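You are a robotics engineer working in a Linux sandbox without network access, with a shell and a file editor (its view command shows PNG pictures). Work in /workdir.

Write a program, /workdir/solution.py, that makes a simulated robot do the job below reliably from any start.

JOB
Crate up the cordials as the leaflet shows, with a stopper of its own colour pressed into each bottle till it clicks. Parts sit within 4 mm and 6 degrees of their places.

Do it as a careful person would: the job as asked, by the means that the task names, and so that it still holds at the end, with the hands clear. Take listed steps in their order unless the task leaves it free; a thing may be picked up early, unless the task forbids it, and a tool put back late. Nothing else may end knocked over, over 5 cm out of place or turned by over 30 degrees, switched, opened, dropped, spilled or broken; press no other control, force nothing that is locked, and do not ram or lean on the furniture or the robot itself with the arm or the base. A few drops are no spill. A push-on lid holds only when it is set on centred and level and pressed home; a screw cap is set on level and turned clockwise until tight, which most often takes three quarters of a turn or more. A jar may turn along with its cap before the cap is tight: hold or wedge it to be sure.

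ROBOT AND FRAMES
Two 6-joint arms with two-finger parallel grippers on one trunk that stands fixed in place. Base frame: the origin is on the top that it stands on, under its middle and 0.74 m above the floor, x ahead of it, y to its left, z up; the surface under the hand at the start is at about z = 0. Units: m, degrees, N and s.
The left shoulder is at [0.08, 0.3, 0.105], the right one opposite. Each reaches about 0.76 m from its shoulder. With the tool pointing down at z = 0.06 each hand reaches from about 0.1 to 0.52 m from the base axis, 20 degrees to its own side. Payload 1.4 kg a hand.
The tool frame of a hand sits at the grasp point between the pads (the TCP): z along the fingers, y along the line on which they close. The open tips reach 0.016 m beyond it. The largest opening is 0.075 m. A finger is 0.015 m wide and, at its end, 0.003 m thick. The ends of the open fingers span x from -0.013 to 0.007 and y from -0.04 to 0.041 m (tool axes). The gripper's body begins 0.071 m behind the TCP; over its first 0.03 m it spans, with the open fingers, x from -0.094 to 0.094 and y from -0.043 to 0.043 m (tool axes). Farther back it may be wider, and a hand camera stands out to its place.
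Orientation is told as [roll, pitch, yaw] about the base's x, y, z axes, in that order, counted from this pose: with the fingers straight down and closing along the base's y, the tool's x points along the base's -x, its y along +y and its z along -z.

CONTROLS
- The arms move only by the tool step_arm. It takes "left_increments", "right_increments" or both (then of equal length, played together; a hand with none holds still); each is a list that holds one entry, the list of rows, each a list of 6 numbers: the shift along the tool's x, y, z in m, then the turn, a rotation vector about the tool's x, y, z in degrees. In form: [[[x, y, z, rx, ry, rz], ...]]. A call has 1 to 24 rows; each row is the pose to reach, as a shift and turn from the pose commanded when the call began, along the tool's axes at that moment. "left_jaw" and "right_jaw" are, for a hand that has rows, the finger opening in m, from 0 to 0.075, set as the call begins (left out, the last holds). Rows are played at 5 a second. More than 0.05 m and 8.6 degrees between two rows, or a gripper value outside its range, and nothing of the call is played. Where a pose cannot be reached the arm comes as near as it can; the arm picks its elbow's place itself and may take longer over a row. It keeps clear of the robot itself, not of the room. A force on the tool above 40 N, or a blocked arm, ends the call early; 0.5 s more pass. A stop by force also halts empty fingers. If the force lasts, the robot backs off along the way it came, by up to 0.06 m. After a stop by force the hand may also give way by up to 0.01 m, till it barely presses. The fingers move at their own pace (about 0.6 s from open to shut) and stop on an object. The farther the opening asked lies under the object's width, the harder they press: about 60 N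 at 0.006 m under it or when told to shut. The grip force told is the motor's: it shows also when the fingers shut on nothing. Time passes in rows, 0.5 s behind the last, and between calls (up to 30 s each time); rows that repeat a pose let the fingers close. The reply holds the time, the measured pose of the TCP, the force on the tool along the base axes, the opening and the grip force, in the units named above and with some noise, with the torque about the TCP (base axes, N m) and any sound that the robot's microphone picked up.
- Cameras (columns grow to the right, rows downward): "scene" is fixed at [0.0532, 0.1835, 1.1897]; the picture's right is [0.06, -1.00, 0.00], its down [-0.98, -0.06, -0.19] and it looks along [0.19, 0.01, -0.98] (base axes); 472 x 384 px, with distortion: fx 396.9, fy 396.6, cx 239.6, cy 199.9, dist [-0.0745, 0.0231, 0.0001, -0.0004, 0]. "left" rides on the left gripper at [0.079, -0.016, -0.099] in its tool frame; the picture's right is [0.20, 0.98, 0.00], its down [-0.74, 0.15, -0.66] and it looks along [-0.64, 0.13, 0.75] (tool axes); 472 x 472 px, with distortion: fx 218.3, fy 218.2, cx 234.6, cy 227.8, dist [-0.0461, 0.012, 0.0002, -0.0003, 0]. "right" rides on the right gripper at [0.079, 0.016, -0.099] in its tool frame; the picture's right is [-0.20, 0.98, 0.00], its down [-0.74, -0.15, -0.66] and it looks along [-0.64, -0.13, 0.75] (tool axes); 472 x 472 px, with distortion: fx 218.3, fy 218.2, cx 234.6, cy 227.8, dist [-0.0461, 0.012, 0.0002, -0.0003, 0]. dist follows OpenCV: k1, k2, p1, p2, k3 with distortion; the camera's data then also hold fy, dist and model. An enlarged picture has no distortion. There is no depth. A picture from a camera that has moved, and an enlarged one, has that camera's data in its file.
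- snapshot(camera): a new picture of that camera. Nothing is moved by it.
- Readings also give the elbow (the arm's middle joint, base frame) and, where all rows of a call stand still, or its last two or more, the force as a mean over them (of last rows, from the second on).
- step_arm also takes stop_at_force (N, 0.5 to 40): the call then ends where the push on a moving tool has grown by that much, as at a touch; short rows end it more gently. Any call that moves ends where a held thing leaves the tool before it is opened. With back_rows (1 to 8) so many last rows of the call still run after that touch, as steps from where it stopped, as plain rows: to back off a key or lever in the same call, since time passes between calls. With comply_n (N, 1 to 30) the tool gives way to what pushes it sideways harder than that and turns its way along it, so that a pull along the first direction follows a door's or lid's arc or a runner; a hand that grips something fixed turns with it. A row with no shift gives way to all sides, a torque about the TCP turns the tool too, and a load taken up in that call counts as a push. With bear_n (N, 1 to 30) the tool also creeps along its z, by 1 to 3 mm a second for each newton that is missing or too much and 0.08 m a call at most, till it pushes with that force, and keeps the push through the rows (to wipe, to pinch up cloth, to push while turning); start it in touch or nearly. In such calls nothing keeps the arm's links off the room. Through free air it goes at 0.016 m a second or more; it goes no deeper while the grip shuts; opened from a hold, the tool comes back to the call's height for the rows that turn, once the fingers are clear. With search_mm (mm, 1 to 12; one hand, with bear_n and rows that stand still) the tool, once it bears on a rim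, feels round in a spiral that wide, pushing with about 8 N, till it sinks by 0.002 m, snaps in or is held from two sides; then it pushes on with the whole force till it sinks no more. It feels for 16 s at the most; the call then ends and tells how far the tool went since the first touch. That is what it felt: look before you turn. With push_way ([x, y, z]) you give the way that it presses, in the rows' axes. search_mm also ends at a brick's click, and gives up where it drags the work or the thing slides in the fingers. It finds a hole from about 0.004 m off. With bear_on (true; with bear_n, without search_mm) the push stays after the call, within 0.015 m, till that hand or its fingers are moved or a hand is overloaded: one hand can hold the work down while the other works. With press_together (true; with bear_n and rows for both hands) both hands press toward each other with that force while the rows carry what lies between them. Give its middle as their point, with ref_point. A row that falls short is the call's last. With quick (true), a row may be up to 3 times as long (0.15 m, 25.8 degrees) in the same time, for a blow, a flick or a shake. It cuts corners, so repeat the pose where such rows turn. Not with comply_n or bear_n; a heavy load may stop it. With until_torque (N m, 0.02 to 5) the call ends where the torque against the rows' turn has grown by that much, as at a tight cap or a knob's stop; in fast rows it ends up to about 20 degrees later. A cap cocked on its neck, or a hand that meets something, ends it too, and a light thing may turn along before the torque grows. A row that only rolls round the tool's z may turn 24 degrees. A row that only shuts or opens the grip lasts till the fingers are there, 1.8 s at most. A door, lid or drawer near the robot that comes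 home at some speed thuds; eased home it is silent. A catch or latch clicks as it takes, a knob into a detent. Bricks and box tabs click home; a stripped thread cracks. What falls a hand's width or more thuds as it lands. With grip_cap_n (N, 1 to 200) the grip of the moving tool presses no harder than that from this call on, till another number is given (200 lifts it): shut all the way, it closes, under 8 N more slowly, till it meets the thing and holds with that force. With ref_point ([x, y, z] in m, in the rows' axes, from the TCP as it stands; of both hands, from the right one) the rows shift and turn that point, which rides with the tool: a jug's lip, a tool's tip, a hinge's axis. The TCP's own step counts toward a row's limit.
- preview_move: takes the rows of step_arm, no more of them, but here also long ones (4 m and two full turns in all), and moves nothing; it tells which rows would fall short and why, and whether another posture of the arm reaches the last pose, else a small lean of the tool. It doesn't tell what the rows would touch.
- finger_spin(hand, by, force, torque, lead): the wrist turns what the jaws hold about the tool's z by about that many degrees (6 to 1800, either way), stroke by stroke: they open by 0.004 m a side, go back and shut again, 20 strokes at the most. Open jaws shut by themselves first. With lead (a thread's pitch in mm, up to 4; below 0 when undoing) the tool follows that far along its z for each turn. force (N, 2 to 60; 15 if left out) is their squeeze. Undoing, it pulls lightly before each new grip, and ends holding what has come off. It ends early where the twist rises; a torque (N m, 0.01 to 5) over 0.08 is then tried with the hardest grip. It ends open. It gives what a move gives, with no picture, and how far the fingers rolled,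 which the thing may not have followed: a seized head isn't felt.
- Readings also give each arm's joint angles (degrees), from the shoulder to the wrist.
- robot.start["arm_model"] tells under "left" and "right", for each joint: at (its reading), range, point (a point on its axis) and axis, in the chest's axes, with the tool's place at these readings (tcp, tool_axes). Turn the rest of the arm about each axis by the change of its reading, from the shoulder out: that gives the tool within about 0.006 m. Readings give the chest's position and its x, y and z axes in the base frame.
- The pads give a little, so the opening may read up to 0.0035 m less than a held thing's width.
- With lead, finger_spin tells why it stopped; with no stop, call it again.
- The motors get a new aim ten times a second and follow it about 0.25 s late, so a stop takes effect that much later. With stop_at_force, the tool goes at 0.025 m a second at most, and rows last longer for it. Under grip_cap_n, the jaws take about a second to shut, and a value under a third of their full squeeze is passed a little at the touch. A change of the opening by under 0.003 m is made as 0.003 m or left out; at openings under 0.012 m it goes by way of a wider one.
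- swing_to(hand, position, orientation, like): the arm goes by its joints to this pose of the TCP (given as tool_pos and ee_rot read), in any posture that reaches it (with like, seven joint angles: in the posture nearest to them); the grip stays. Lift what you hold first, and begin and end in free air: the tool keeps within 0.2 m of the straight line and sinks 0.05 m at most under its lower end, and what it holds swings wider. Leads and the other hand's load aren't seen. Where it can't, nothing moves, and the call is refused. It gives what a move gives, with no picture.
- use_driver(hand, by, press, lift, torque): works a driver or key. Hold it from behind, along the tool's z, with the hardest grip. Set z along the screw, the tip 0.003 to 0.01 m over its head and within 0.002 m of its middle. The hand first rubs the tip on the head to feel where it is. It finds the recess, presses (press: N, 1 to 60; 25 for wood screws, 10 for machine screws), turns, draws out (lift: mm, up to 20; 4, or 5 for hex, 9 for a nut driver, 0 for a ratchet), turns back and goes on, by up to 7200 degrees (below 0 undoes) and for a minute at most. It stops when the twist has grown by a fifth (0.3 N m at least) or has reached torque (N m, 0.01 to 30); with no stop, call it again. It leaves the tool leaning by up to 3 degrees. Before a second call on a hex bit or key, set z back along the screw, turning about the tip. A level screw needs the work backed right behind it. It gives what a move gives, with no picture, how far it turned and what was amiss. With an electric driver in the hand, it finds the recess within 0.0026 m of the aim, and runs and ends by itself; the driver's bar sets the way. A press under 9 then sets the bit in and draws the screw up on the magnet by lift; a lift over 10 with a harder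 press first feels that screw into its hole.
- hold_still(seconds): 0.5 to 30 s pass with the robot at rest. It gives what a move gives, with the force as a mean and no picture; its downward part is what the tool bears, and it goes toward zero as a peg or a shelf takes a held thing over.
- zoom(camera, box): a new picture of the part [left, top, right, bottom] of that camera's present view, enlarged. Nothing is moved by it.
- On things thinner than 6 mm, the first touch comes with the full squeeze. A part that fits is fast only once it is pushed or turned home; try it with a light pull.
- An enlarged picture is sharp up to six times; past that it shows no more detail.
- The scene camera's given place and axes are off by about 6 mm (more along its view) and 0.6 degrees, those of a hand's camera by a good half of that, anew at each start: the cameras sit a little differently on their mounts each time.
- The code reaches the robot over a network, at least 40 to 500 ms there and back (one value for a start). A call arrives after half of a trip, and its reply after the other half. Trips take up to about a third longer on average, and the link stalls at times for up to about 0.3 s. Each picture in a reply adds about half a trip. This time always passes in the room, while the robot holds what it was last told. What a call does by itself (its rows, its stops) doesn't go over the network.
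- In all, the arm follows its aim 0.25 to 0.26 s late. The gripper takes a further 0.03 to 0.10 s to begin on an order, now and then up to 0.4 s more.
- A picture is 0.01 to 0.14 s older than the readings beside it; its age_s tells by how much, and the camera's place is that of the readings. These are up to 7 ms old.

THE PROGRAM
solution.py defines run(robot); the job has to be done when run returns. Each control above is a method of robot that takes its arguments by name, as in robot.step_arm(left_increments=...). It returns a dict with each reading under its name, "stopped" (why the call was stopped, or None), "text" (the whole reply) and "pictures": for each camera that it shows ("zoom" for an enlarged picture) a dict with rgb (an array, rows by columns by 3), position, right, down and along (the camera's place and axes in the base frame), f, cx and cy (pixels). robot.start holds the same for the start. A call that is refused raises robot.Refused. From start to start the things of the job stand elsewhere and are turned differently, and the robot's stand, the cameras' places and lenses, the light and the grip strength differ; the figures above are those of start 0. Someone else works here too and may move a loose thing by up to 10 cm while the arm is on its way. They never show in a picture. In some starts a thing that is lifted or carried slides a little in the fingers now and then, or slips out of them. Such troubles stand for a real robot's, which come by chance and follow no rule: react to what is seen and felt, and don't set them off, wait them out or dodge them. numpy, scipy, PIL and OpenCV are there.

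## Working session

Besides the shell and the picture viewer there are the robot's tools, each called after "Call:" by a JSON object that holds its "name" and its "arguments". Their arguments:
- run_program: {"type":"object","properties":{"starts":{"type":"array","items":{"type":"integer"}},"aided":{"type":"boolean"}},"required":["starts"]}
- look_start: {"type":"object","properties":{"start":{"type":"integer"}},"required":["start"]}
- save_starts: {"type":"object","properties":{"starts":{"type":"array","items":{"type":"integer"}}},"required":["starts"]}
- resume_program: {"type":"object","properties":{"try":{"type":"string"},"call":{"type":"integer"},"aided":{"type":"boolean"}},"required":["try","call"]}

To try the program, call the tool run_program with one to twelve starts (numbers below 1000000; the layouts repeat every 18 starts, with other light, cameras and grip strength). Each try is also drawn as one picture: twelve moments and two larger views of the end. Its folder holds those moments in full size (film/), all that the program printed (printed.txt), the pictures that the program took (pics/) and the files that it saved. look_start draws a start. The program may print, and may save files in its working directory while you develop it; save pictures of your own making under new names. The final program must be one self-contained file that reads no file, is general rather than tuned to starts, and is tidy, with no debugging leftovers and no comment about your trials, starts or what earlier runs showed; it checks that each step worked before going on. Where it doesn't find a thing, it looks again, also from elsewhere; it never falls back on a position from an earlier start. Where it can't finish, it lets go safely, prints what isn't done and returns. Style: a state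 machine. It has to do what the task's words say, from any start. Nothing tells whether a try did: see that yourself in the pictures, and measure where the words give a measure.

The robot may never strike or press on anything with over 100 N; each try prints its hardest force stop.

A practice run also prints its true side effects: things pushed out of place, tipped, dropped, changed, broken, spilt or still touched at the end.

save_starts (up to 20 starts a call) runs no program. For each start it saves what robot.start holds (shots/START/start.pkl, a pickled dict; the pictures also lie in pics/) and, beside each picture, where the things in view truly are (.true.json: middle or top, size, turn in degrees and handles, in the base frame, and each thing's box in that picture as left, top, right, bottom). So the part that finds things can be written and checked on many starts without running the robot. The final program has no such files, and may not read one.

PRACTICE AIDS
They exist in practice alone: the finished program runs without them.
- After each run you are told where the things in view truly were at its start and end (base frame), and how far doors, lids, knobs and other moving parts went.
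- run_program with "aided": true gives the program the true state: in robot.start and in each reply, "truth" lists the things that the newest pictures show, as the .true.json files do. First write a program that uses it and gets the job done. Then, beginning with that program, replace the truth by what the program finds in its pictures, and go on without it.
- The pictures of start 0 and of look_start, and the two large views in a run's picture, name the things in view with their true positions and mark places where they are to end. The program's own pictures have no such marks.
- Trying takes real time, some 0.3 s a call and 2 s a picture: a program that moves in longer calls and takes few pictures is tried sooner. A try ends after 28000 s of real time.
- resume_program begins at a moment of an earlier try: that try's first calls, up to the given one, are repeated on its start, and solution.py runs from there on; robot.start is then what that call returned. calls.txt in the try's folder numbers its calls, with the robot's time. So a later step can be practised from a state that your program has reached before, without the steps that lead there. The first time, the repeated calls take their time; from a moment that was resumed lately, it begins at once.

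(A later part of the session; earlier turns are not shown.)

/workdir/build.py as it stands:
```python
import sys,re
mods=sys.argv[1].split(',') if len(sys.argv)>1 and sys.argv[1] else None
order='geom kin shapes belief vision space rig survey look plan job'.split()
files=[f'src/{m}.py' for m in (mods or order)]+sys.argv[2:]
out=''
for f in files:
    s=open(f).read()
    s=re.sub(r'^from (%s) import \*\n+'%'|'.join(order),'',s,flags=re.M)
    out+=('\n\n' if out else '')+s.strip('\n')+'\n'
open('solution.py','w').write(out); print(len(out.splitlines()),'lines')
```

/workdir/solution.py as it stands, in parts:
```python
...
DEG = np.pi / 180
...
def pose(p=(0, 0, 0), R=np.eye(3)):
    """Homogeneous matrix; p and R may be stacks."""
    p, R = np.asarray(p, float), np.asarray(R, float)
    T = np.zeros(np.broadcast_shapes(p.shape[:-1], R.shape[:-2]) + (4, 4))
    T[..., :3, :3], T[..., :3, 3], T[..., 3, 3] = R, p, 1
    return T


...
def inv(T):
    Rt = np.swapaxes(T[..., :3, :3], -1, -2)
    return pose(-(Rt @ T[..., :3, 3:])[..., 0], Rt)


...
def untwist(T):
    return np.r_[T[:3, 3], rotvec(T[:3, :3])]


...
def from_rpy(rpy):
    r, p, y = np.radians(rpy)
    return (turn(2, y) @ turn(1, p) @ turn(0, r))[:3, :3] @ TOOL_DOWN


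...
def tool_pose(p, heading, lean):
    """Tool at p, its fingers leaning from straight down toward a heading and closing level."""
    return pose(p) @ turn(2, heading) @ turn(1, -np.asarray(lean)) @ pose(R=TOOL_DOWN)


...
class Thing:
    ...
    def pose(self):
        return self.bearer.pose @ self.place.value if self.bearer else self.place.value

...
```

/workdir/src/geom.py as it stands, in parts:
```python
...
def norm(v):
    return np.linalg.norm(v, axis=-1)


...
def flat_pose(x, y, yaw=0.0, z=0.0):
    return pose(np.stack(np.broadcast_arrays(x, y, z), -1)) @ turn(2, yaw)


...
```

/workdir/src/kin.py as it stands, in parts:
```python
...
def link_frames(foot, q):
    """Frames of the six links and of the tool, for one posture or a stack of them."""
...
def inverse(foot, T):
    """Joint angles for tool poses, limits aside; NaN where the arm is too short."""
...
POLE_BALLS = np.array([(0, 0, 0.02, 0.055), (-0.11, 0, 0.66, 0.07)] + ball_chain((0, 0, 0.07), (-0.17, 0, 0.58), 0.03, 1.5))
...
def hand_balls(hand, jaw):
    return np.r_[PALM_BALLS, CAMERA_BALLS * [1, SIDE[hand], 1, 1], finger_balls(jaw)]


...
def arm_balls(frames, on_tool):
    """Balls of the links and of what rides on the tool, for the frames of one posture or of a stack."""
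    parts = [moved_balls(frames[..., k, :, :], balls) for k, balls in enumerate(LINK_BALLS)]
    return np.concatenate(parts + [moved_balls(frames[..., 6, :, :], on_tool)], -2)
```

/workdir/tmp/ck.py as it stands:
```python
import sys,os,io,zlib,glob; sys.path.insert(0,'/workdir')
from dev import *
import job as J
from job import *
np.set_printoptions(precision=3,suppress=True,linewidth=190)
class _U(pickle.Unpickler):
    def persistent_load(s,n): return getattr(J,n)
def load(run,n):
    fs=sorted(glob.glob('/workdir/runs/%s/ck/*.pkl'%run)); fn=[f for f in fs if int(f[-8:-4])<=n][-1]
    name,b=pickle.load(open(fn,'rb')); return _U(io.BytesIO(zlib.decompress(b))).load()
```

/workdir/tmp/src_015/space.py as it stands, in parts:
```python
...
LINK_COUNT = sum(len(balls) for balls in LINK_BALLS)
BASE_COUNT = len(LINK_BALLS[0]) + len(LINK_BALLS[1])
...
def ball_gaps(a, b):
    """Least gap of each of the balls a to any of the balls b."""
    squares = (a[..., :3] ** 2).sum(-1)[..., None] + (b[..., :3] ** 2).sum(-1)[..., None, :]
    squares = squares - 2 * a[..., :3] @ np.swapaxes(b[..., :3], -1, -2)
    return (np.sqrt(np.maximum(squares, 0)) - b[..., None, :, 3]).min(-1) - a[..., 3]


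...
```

View /workdir/tmp/a.png

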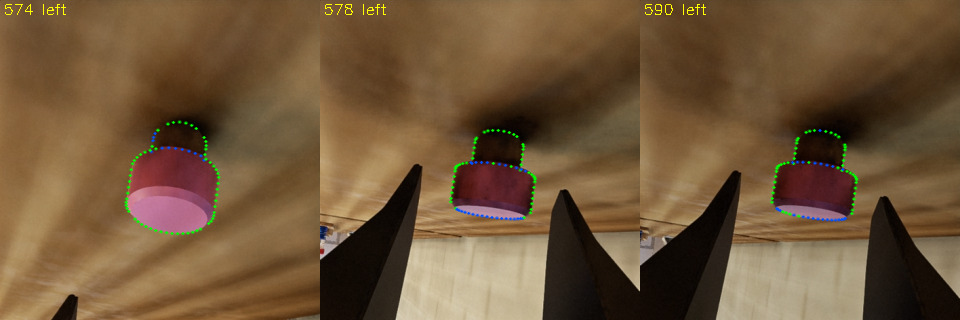

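```bash
cd /workdir; grep -n "APPROACH" runs/017_start20/log.txt | cut -d: -f2- | cut -c1-5,12-170 | sed 's/  */ /g' | sed -n 4,11p; ./lg 017_start20 372 398 | grep -v "fit scene 0\|fit right 0\|fit left 0" | cut -c1-125; ./lg 017_start24 70 100 | grep -v "fit scene 0\|fit right 0\|fit left 0" | cut -c1-125
```

```text
 247 APPROACH plum bottle [ 335.9 -447.5 82.4] right lean 36 [ 0. 0. 153.] price 0.6 to [395.5 2.6 7.7]
 300 APPROACH apple bottle [ 565.6 -129.8 82.4] right lean 44 [ 0. 0. 153.] price 1.0 to [405.1 -54.9 7.7]
 353 APPROACH rhubarb bottle [ 341.2 -241.4 82.6] right lean 36 [ 0. 0. 153.] price 0.8 to [ 414.3 -112.9 7.7]
 440 APPROACH rhubarb bottle [ 240. -185.4 26.9] right lean 105 [ 0. 0. 85.] price 8.8 to [ 235. -305.5 26. ]
 478 APPROACH rhubarb bottle [ 268.1 -382. 25.1] right lean 80 [ 0. 0. 153.] price 3.1 to [338.1 -6. 7.7]
 533 APPROACH apple bottle [ 438.7 -262. 82.5] right lean 36 [ 0. 0. 153.] price 0.8 to [348. -64. 7.7]
 581 APPROACH plum bottle [ 127.9 -100.6 82.4] right lean 36 [ 0. 0. 153.] price 0.7 to [ 357.4 -122. 7.7]
 627 APPROACH plum stopper [435.9 102.9 14.7] left lean 36 [ 0. 0. 27.] price 0.8 to [398.8 5.4 158.3]
 373 fit right bottle n119 s0.65 err[-10.2 13.3 -0.6] tilt 0.3/1 | crate n15 s0.85 err[-11.1 12.7 -0.3] tilt 0.0/0 miss [ 0.5
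 373 fit left bottle n23 s0.76 err[-10.3 13.2 -0.3] tilt 0.3/1 | crate n89 s0.48 err[-11.1 12.8 -0.3] tilt 0.0/0 miss [ 0.6 -
 373 fit scene bottle n50 s0.72 err[-10.6 13.8 -0.4] tilt 0.3/1 | crate n50 s0.80 err[-11.4 13.1 -0.3] tilt 0.0/0 miss [ 0.8 
 374 glide r miss [ 1.1 -0.1 -2.1] h 89.9 push 0.0 F [4. 1. 0.] jaw 26.6 tilt 0.4
 375 glide r miss [ 0.9 1.3 -1.7] h 90.3 push 0.0 F [5. 1. 2.] jaw 26.6 tilt 0.2
 376 glide r miss [-2.3 -0.1 -2.5] h 89.5 push 0.0 F [ 2. 1. -3.] jaw 26.6 tilt 0.4
 377 glide r miss [-1.9 -0.5 1.9] h 93.9 push 0.0 F [ 1. -0. -4.] jaw 26.6 tilt 0.1
 378 glide r miss [ 0.9 0.5 -0.5] h 91.5 push 0.0 F [2. 1. 0.] jaw 26.6 tilt 0.2
 381 fit right bottle n119 s0.64 err[-10.8 14.8 -0.3] tilt 0.3/1 | crate n19 s0.77 err[-11.7 13.8 -0.3] tilt 0.0/0 miss [ 2.3
 381 fit left bottle n31 s0.78 err[-10.6 14.6 -0.2] tilt 0.2/1 | crate n92 s0.44 err[-11.5 13.7 -0.3] tilt 0.0/0 miss [ 2.4 -
 381 fit scene bottle n50 s0.72 err[-10.7 14.2 -0.2] tilt 0.1/1 | crate n52 s0.78 err[-11.6 13.3 -0.3] tilt 0.0/0 miss [ 2.6 
 382 glide r miss [-0.5 -1.6 -1.4] h 90.6 push 0.0 F [ 2. -0. -3.] jaw 26.6 tilt 0.2
 383 glide r miss [-0.7 -0.1 -0.3] h 91.7 push 0.0 F [-2. -1. -6.] jaw 26.6 tilt 0.1
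 383 LOWER
 384 glide r miss [-0.4 1.1 1.4] h 88.1 push 0.0 F [4. 1. 0.] jaw 26.6 tilt 0.2
 385 glide r miss [0.5 1.6 0.9] h 82.6 push 0.0 F [ 4. 1. -1.] jaw 26.6 tilt 0.2
 386 glide r miss [1.6 1.2 0.7] h 69.7 push 0.0 F [ 4. 1. -0.] jaw 26.6 tilt 0.5
 387 glide r miss [ 2.9 -1.1 1.5] h 65.5 push 0.0 F [ 3. 1. -1.] jaw 26.6 tilt 0.5
 388 glide r miss [ 4. -0.1 6.1] h 65.1 push 0.0 F [ 5. -0. 2.] jaw 26.6 tilt 1.1
 389 glide r miss [ 3.5 -0.1 6.7] h 64.9 push 0.1 F [-0. -0. -3.] jaw 26.6 tilt 1.1
 390 glide r miss [4.2 1.8 6.9] h 64.8 push 0.5 F [1. 1. 2.] jaw 26.6 tilt 1.3
 391 glide r miss [ 2.2 -2.2 7.4] h 65.2 push 1.1 F [-4. -2. -4.] jaw 26.6 tilt 1.2
 392 glide r miss [7. 0.6 6.9] h 65.1 push 1.9 F [ 2. -1. 0.] jaw 26.6 tilt 1.7
 393 glide r miss [1.9 1.3 7.4] h 65.5 push 3.0 F [-5. -1. -3.] jaw 26.6 tilt 1.3
 394 glide r miss [ 4.9 -2.5 7.1] h 65.6 push 4.3 F [ 2. -0. 5.] jaw 26.6 tilt 1.3
 395 glide r miss [5.9 2.1 7.1] h 65.7 push 5.0 F [1. 0. 5.] jaw 26.6 tilt 1.4
 396 glide r miss [ 1.7 -1.5 6.9] h 65.5 push 5.0 F [-4. -1. -2.] jaw 26.6 tilt 1.0
 397 glide r miss [ 7. -0.9 6.7] h 65.2 push 5.0 F [ 0. -1. 3.] jaw 26.6 tilt 1.7
 397 TROUBLE the rhubarb bottle does not go into its place
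 397 RECOVER
 397 LIFT
 398 glide r miss [-0.1 -0.4 2.6] h 100.6 push 0.0 F [-3. -2. -7.] jaw 26.6 tilt 0.5
 70 LIFT
 71 glide l miss [-0.4 -0.5 -4.4] h 26.5 push 0.0 F [-1. -0. -2.] jaw 3.0 tilt 0.5
 73 fit left long divider n147 s0.85 err[-3.7 13.8 -1.3] tilt 0.7/1 miss [ -5.3 307.2 26. ]
 73 fit scene long divider n50 s0.73 err[-4.1 14.4 -1. ] tilt 0.6/1 miss [ -5.6 307.8 26.3]
 74 CARRY
 77 go left [ -9. 17. -12. -11. -27. -78.] miss [-1.6 -1.2 -0.6]
 77 ALIGN
 81 fit left long divider n138 s0.46 err[-2.9 18.5 9.1] tilt 0.2/8 | crate n109 s0.82 err[-2.5 14.3 -0.2] tilt 0.1/0 miss [-1
 81 fit right long divider n143 s0.47 err[-2. 19.3 9. ] tilt 0.3/8 | crate n216 s0.59 err[-1.8 14.7 -0.3] tilt 0.1/0 miss [-1
 81 fit scene long divider n97 s0.32 err[-2.4 18.6 9. ] tilt 0.2/8 | crate n160 s0.70 err[-2.2 14.6 -0.3] tilt 0.1/0 miss [-1
 81 BETTER long divider [ 7.4 -1.4 -5.7 -0.9 -5.3 -0.4] err[-2.4 18.6 9. ] tilt 0.2/8
 81 fit left long divider n136 s0.53 err[-2.7 14.6 6.1] tilt 6.4/8 | crate n141 s0.75 err[-2.3 14.3 -0.2] tilt 0.1/0 miss [ -
 81 fit right long divider n148 s0.42 err[-1.7 15.6 4.7] tilt 5.4/8 | crate n217 s0.59 err[-1.3 14.5 -0.3] tilt 0.1/0 miss [-
 81 fit scene long divider n67 s0.53 err[-2.1 15.2 4.7] tilt 5.4/8 | crate n158 s0.72 err[-1.7 14.4 -0.3] tilt 0.1/0 miss [-2
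 82 glide l miss [2.3 0.7 0.1] h 72.1 push 0.0 F [1. 1. 1.] jaw 3.0 tilt 0.5
 83 glide l miss [ 0.6 -0.1 -0.8] h 71.2 push 0.0 F [3. 1. 2.] jaw 3.0 tilt 0.1
 86 fit left long divider n138 s0.51 err[-2.5 14.2 4. ] tilt 0.4/3 | crate n154 s0.80 err[-2.2 14.8 -0.3] tilt 0.1/0 miss [ 1
 86 fit right long divider n147 s0.49 err[-2.1 14. 3.7] tilt 0.2/3 | crate n218 s0.63 err[-1.9 14.4 -0.3] tilt 0.1/0 miss [ 2
 86 fit scene long divider n101 s0.49 err[-2.2 14.2 3.9] tilt 0.3/3 | crate n159 s0.73 err[-2.1 14.4 -0.3] tilt 0.1/0 miss [ 
 86 BETTER long divider [ 1.2 1. -3.9 1. -2.3 0.5] err[-2.2 14.2 3.9] tilt 0.3/3
 86 fit left long divider n134 s0.77 err[-2. 14.4 -0.5] tilt 2.7/3 | crate n160 s0.80 err[-2.1 14.7 -0.3] tilt 0.1/0 miss [ 3
 86 fit right long divider n147 s0.74 err[-1.9 14.4 -0. ] tilt 2.7/3 | crate n219 s0.63 err[-2. 14.5 -0.3] tilt 0.1/0 miss [ 
 86 fit scene long divider n100 s0.71 err[-2.2 14.7 0.1] tilt 2.7/3 | crate n162 s0.75 err[-2.3 14.5 -0.4] tilt 0.1/0 miss [ 
 87 glide l miss [-0.1 1.8 0.8] h 72.8 push 0.0 F [-4. 0. -3.] jaw 3.0 tilt 0.5
 88 glide l miss [0.5 0.5 1.2] h 73.2 push 0.0 F [-4. 1. -3.] jaw 3.0 tilt 0.3
 89 glide l miss [ 1.6 -0.9 0.9] h 72.9 push 0.0 F [-0. 0. 0.] jaw 3.0 tilt 0.2
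 90 glide l miss [ 0.4 -0.1 -0.7] h 71.3 push 0.0 F [2. 0. 2.] jaw 3.0 tilt 0.3
 93 fit left long divider n136 s0.82 err[-1.7 14.8 0.4] tilt 0.2/0 | crate n159 s0.76 err[-1.9 15. -0.4] tilt 0.1/0 miss [ 1.
 93 fit right long divider n145 s0.76 err[-1.6 14.7 0.2] tilt 0.2/0 | crate n220 s0.62 err[-1.8 14.8 -0.4] tilt 0.1/0 miss [ 
 93 fit scene long divider n102 s0.69 err[-1.5 14.5 0.2] tilt 0.2/0 | crate n146 s0.72 err[-1.7 14.5 -0.4] tilt 0.1/0 miss [ 
 94 glide l miss [-0.5 0.3 -2.1] h 69.9 push 0.0 F [ 4. -1. 2.] jaw 3.0 tilt 0.4
 95 glide l miss [-0.6 0.3 -1.6] h 70.4 push 0.0 F [ 0. -0. -1.] jaw 3.0 tilt 0.4
 96 glide l miss [ 3.5 -0.7 1.8] h 73.8 push 0.0 F [3. 0. 1.] jaw 3.0 tilt 0.9
 97 glide l miss [-0.2 0.1 1.5] h 73.5 push 0.0 F [-1. -0. 0.] jaw 3.0 tilt 0.2
 97 LOWER
 98 glide l miss [-0.5 -0.5 0.3] h 68.8 push 0.0 F [-0. 0. 1.] jaw 3.0 tilt 0.1
 99 glide l miss [-1. 0.5 0.1] h 63.6 push 0.0 F [ 3. -1. 1.] jaw 3.0 tilt 0.2
 100 glide l miss [-1.3 0.9 -1.4] h 57.1 push 0.0 F [ 3. -1. 2.] jaw 3.0 tilt 0.5
```

```bash
cd /workdir; sed -n 1,66p src/kin.py | grep -v '^$' | head -64; cat > tmp/probe.py <<'E'


import pickle
def run(robot):
    s = robot.start; T0 = pose(s['left_tool_pos'], from_rpy(s['left_ee_rot'])); out = []
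    for lean in (-25, 0, 20, 36, 52, 80):
        for z in (0.025, 0.09, 0.16):
            for sw in (0, -50, -70, -90):
                for roll in (0, 50, -50, 90):
                    Ts = [tool_pose((0.06 + r * np.cos(sw * DEG), 0.3 + r * np.sin(sw * DEG), z), (sw + roll) * DEG, lean * DEG) for r in np.linspace(0.4, 0.124, 24)]
                    rows = [untwist(inv(T0) @ T) for T in Ts]
                    rows = [[float(v) for v in np.r_[r[:3], r[3:] / DEG]] for r in rows]
                    try: text = robot.preview_move(left_increments=[rows])['text']
                    except robot.Refused as e: text = 'REFUSED ' + str(e)
                    out.append((lean, z, sw, roll, Ts, text))
    pickle.dump(out, open('probe.pkl', 'wb'))
E
cp solution.py tmp/solution_017.py; ./py build.py "" tmp/probe.py
```

```text
from geom import *
# ---------------------------------------------------------------- arm kinematics
# Joint angles are counted about the axes below, from the posture with the upper arm upright and the fingers down.
HANDS = ("left", "right")
CAMERAS = HANDS + ("scene",)
SIDE = {"left": 1, "right": -1}
OTHER = {"left": "right", "right": "left"}
JOINT_AXES = (2, 1, 1, 1, 0, 2)
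JOINT_PLACES = np.array([[0, 0, 0], [0.02, 0, 0.105], [0, 0, 0.264], [0.245, 0, 0.06], [0, 0, -0.074], [0, 0, 0]])
WRIST_TO_TOOL = pose([-0.0439, 0, -0.1663], TOOL_DOWN)
PAD_MIDDLE, FINGER_END, FINGER_SIDES = -0.003, 0.016, np.array([-0.013, 0.007])
READING_ZERO = np.array([0, 0, 90, 90, 90, 0])
READING_SIGN = {"left": np.array([-1, 1, 1, 1, 1, 1]), "right": np.array([1, 1, 1, 1, -1, -1])}
LOWEST = np.radians([-140, -88, -70, -150, -70, -118])
HIGHEST = np.radians([140, 118, 85, -2, 70, 118])
LINK_MASSES = ((1, 1.3, (0, 0, 0.13)), (2, 1.0, (0.12, 0, 0.03)), (3, 0.4, (0.04, 0, -0.074)), (5, 1.0, (0, 0, -0.065)))
def link_frames(foot, q):
    """Frames of the six links and of the tool, for one posture or a stack of them."""
    T, frames = foot, []
    for k, axis in enumerate(JOINT_AXES):
        link = turn(axis, q[..., k])
        link[..., :3, 3] = JOINT_PLACES[k]
        T = T @ link
        frames.append(T)
    return np.stack(frames + [T @ WRIST_TO_TOOL], -3)
def forward(foot, q):
    return link_frames(foot, q)[..., 6, :, :]
def inverse(foot, T):
    """Joint angles for tool poses, limits aside; NaN where the arm is too short."""
    W = inv(foot) @ T @ inv(WRIST_TO_TOOL)
    swivel = np.arctan2(W[..., 1, 3], W[..., 0, 3])
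    W = turn(2, -swivel) @ W
    pitch = np.arctan2(W[..., 0, 2], W[..., 2, 2])
    drop, upper = -JOINT_PLACES[4, 2], JOINT_PLACES[2, 2]
    fore, crook = norm(JOINT_PLACES[3]), np.arctan2(JOINT_PLACES[3, 0], JOINT_PLACES[3, 2])
    x = W[..., 0, 3] + drop * np.sin(pitch) - JOINT_PLACES[1, 0]
    z = W[..., 2, 3] + drop * np.cos(pitch) - JOINT_PLACES[1, 2]
    cosine = (x * x + z * z - upper ** 2 - fore ** 2) / (2 * upper * fore)
    bend = np.arccos(np.where(np.abs(cosine) < 0.99, cosine, np.nan))
    shoulder = np.arctan2(x, z) - np.arctan2(fore * np.sin(bend), upper + fore * np.cos(bend))
    elbow = bend - crook
    return np.stack([swivel, shoulder, elbow, wrap(pitch - shoulder - elbow + 1.5) - 1.5,
                     -np.arcsin(np.clip(W[..., 1, 2], -1, 1)), np.arctan2(W[..., 1, 0], W[..., 1, 1])], -1)
def stretch(q):
    """The angle that the elbow lacks of being straight."""
    return q[..., 2] + np.arctan2(JOINT_PLACES[3, 0], JOINT_PLACES[3, 2])
def joint_twists(frames):
    """Motion in the base frame (shift at the origin, turn) for each joint, as six columns."""
    axes = np.array([frames[k, :3, axis] for k, axis in enumerate(JOINT_AXES)])
    return np.r_[np.cross(frames[:6, :3, 3], axes).T, axes.T]
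def joint_torques(frames, point, force):
    """Torque on each joint from a force at a point."""
2448 lines
```

Call:
{"name": "run_program", "arguments": {"starts": [21], "aided": true}}

```text
start 21: the program ran to its end; ended at 45 s after 288 calls; force stops 0; side effects: none; picture: runs/018_start21/film.png
truly, at the start (base frame, m): cordial crate middle [0.401, 0.018, 0.037], turned -92.0 degrees; long divider middle [0.379, 0.263, 0.055], turned -99.0 degrees; short divider middle [0.28, 0.278, 0.055], turned -99.0 degrees; short divider middle [0.329, 0.271, 0.055], turned -99.0 degrees; plum cordial bottle middle [0.246, -0.396, 0.083], turned 153.0 degrees; apple cordial bottle middle [0.548, -0.347, 0.083], turned -73.0 degrees; rhubarb cordial bottle middle [0.334, -0.351, 0.083], turned -154.0 degrees; rhubarb cordial bottle middle [0.561, -0.081, 0.083], turned -121.0 degrees; apple cordial bottle middle [0.111, -0.151, 0.083], turned 9.0 degrees; plum cordial bottle middle [0.621, -0.218, 0.083], turned 95.0 degrees; purple stopper middle [0.186, 0.221, 0.015], turned -78.0 degrees; yellow stopper middle [0.203, 0.017, 0.015], turned 98.0 degrees; pink stopper middle [0.424, -0.195, 0.015], turned -91.0 degrees; pink stopper middle [0.331, -0.257, 0.015], turned 17.0 degrees; yellow stopper middle [0.151, 0.053, 0.015], turned -19.0 degrees; purple stopper middle [0.459, 0.205, 0.015], turned 99.0 degrees
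truly, at the end (base frame, m): cordial crate middle [0.401, 0.018, 0.037], turned -92.0 degrees; long divider middle [0.379, 0.263, 0.055], turned -99.0 degrees; short divider middle [0.28, 0.278, 0.055], turned -99.0 degrees; short divider middle [0.329, 0.271, 0.055], turned -99.0 degrees; plum cordial bottle middle [0.246, -0.396, 0.083], turned 153.0 degrees; apple cordial bottle middle [0.548, -0.347, 0.083], turned -73.0 degrees; rhubarb cordial bottle middle [0.334, -0.351, 0.083], turned -154.0 degrees; rhubarb cordial bottle middle [0.561, -0.081, 0.083], turned -121.0 degrees; apple cordial bottle middle [0.111, -0.151, 0.083], turned 9.0 degrees; plum cordial bottle middle [0.621, -0.218, 0.083], turned 95.0 degrees; purple stopper middle [0.186, 0.221, 0.015], turned -78.0 degrees; yellow stopper middle [0.203, 0.017, 0.015], turned 98.0 degrees; pink stopper middle [0.424, -0.195, 0.015], turned -91.0 degrees; pink stopper middle [0.331, -0.257, 0.015], turned 17.0 degrees; yellow stopper middle [0.151, 0.053, 0.015], turned -19.0 degrees; purple stopper middle [0.459, 0.205, 0.015], turned 99.0 degrees
```

```bash
cd /workdir; cat > tmp/t2.py <<'E'
from ck import *
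import re,collections
P=pickle.load(open('runs/018_start21/probe.pkl','rb')); foot=flat_pose(0.06,0.3)
print(P[100][5][:500])
why=collections.Counter(); rows=[]
for lean,z,sw,roll,Ts,text in P:
    ms=re.findall(r'row (\d+): ([^;)]*)',text)
    for n,w in ms: why[re.sub(r'\d+','N',w)]+=1
    body=[int(n) for n,w in ms if 'meet' in w]
    Q=inverse(foot,np.array(Ts)); b=arm_balls(link_frames(foot,Q),hand_balls('left',0.075))
    g=ball_gaps(b[:,LINK_COUNT:],b[:,:BASE_COUNT]).min(1); gp=ball_gaps(b[:,BASE_COUNT:],POLE_BALLS).min(1)
    if body:
        k=body[0]-1; rows.append((lean,z,sw,roll,k,round(0.4-k*.012,3),round(g[k]*1e3),round(gp[k]*1e3)))
print(why)
for r in rows[:0]: print(r)
print(len(rows)); print(' '.join('L%d z%d s%d r%d R%d g%d p%d |'%(r[0],r[1]*1e3,r[2],r[3],r[5]*1e3,r[6],r[7]) for r in rows[:70]))
E
./py tmp/t2.py
```

```text
left hand would fall short: row 18, 19, 20, 21, 22, 23, 24 (row 18: the arm would meet the robot's body; short by 0.006 m and 0.0 degrees; no clear posture reaches the last pose from here)
Counter({"the arm would meet the robot's body": 112, 'joint N at its end (N is at the shoulder': 104, 'joint N, N at its end (N is at the shoulder': 14, "the arm can't take that pose from this posture": 3})
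112
L-25 z25 s-70 r90 R136 g8 p115 | L-25 z25 s-90 r-50 R400 g74 p-19 | L-25 z25 s-90 r90 R160 g31 p54 | L0 z25 s0 r0 R148 g-13 p252 | L0 z25 s0 r90 R124 g-9 p215 | L0 z25 s-50 r0 R148 g-13 p125 | L0 z25 s-50 r-50 R136 g12 p89 | L0 z25 s-50 r90 R124 g-9 p119 | L0 z25 s-70 r0 R160 g-3 p52 | L0 z25 s-70 r-50 R148 g20 p60 | L0 z25 s-70 r90 R148 g14 p76 | L0 z25 s-90 r0 R352 g137 p-7 | L0 z25 s-90 r50 R364 g186 p-20 | L0 z25 s-90 r-50 R376 g174 p-5 | L0 z25 s-90 r90 R352 g190 p-1 | L0 z90 s-90 r0 R328 g108 p-1 | L0 z90 s-90 r50 R364 g171 p-17 | L0 z90 s-90 r-50 R340 g146 p-11 | L0 z90 s-90 r90 R304 g165 p-23 | L20 z25 s0 r0 R196 g-7 p241 | L20 z25 s0 r50 R124 g-4 p169 | L20 z25 s0 r-50 R124 g-4 p210 | L20 z25 s0 r90 R124 g-11 p207 | L20 z25 s-50 r0 R196 g-7 p124 | L20 z25 s-50 r50 R124 g-4 p128 | L20 z25 s-50 r-50 R136 g7 p116 | L20 z25 s-50 r90 R136 g1 p72 | L20 z25 s-70 r0 R196 g-7 p62 | L20 z25 s-70 r50 R124 g-4 p95 | L20 z25 s-70 r-50 R160 g24 p81 | L20 z25 s-70 r90 R256 g120 p0 | L20 z25 s-90 r0 R364 g159 p-1 | L20 z25 s-90 r50 R400 g200 p0 | L20 z25 s-90 r-50 R376 g201 p-5 | L20 z25 s-90 r90 R376 g186 p1 | L20 z90 s0 r0 R160 g-8 p222 | L20 z90 s-50 r0 R160 g-8 p150 | L20 z90 s-70 r0 R160 g-8 p91 | L20 z90 s-90 r0 R328 g124 p-10 | L20 z90 s-90 r50 R400 g187 p-9 | L20 z90 s-90 r-50 R340 g169 p-10 | L20 z90 s-90 r90 R304 g164 p-13 | L20 z160 s-90 r50 R400 g169 p-9 | L20 z160 s-90 r-50 R304 g144 p-6 | L36 z25 s0 r0 R196 g-8 p218 | L36 z25 s0 r50 R124 g-10 p146 | L36 z25 s0 r-50 R136 g0 p179 | L36 z25 s-50 r0 R232 g21 p122 | L36 z25 s-50 r50 R124 g-10 p117 | L36 z25 s-50 r-50 R148 g11 p138 | L36 z25 s-50 r90 R148 g13 p41 | L36 z25 s-70 r0 R244 g32 p55 | L36 z25 s-70 r50 R340 g192 p-14 | L36 z25 s-70 r-50 R160 g22 p107 | L36 z25 s-70 r90 R280 g144 p-14 | L36 z25 s-90 r0 R364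 g147 p-14 | L36 z25 s-90 r50 R400 g212 p-2 | L36 z25 s-90 r-50 R376 g207 p-6 | L36 z25 s-90 r90 R400 g179 p4 | L36 z90 s0 r0 R208 g-5 p218 | L36 z90 s-50 r0 R208 g-5 p148 | L36 z90 s-70 r0 R208 g-5 p82 | L36 z90 s-70 r90 R244 g114 p-9 | L36 z90 s-90 r0 R352 g134 p-8 | L36 z90 s-90 r50 R400 g201 p-2 | L36 z90 s-90 r-50 R340 g172 p-3 | L36 z90 s-90 r90 R304 g157 p-21 | L36 z160 s-90 r50 R400 g186 p-20 | L52 z25 s0 r0 R184 g-20 p220 | L52 z25 s0 r50 R124 g-9 p137 |
```

```bash
cd /workdir; cat > tmp/t2.py <<'E'
from ck import *
import re,itertools
P=pickle.load(open('runs/018_start21/probe.pkl','rb')); foot=flat_pose(0.06,0.3)
bad=[];good=[]
for lean,z,sw,roll,Ts,text in P:
    ms=re.findall(r'row (\d+): ([^;)]*)',text)
    Q=inverse(foot,np.array(Ts)); b=arm_balls(link_frames(foot,Q),hand_balls('left',0.075))
    g=ball_gaps(b[:,LINK_COUNT:],b[:,:BASE_COUNT]).min(1); gp=ball_gaps(b[:,BASE_COUNT:],POLE_BALLS).min(1)
    k=int(ms[0][0])-1 if ms else 24
    if ms and 'meet' in ms[0][1] and min(g[k],gp[k]-0.01)>-0.001: bad.append(b[k,BASE_COUNT:])
    if k>0 and min(g[k-1],gp[k-1]-.01)>0: good.append(b[k-1,BASE_COUNT:])
bad=np.array(bad);good=np.array(good);print(len(bad),len(good))
best=[]
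for x,y,z,r in itertools.product(np.arange(0,.13,.01),np.arange(.16,.3,.01),np.arange(-.02,.1,.01),[0]):
    o=np.array([[x,y,z,0]]); d=ball_gaps(bad,o).min(1); e=ball_gaps(good,o).min(1)
    best.append(((e<d.max()).sum(),round(d.max(),3),x,y,z))
for b in sorted(best)[:6]: print(np.array(b))
E
./py tmp/t2.py
```

```text
20 127
[18.     0.142  0.     0.29  -0.02 ]
[19.     0.137  0.     0.29  -0.01 ]
[20.     0.137  0.01   0.29  -0.02 ]
[21.     0.125  0.     0.29   0.02 ]
[21.     0.132  0.01   0.29  -0.01 ]
[22.     0.126  0.01   0.29   0.   ]
```

```bash
cd /workdir; cat >> tmp/t2.py <<'E'
def bd(B,lo,hi):
    d=np.maximum(np.maximum(lo-B[...,:3],B[...,:3]-hi),0); return (np.linalg.norm(d,axis=-1)-B[...,3]).min(1)
best=[]
for x1,y0,z1 in itertools.product(np.arange(.04,.14,.005),np.arange(.16,.28,.005),np.arange(0,.1,.01)):
    lo,hi=np.array([-.02,y0,-.1]),np.array([x1,.6-y0,z1]); d=bd(bad,lo,hi); e=bd(good,lo,hi)
    best.append(((e<d.max()).sum(),round(d.max(),3),x1,y0,z1))
for b in sorted(best)[:8]: print(np.array(b))
E
./py tmp/t2.py | tail -8
```

```text
[8.    0.038 0.065 0.23  0.04 ]
[ 9.    -0.009  0.105  0.19   0.07 ]
[9.    0.018 0.08  0.21  0.05 ]
[9.    0.029 0.075 0.22  0.04 ]
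[9.    0.034 0.07  0.225 0.04 ]
[9.    0.041 0.06  0.23  0.04 ]
[9.    0.042 0.065 0.225 0.03 ]
[9.    0.044 0.06  0.235 0.04 ]
```

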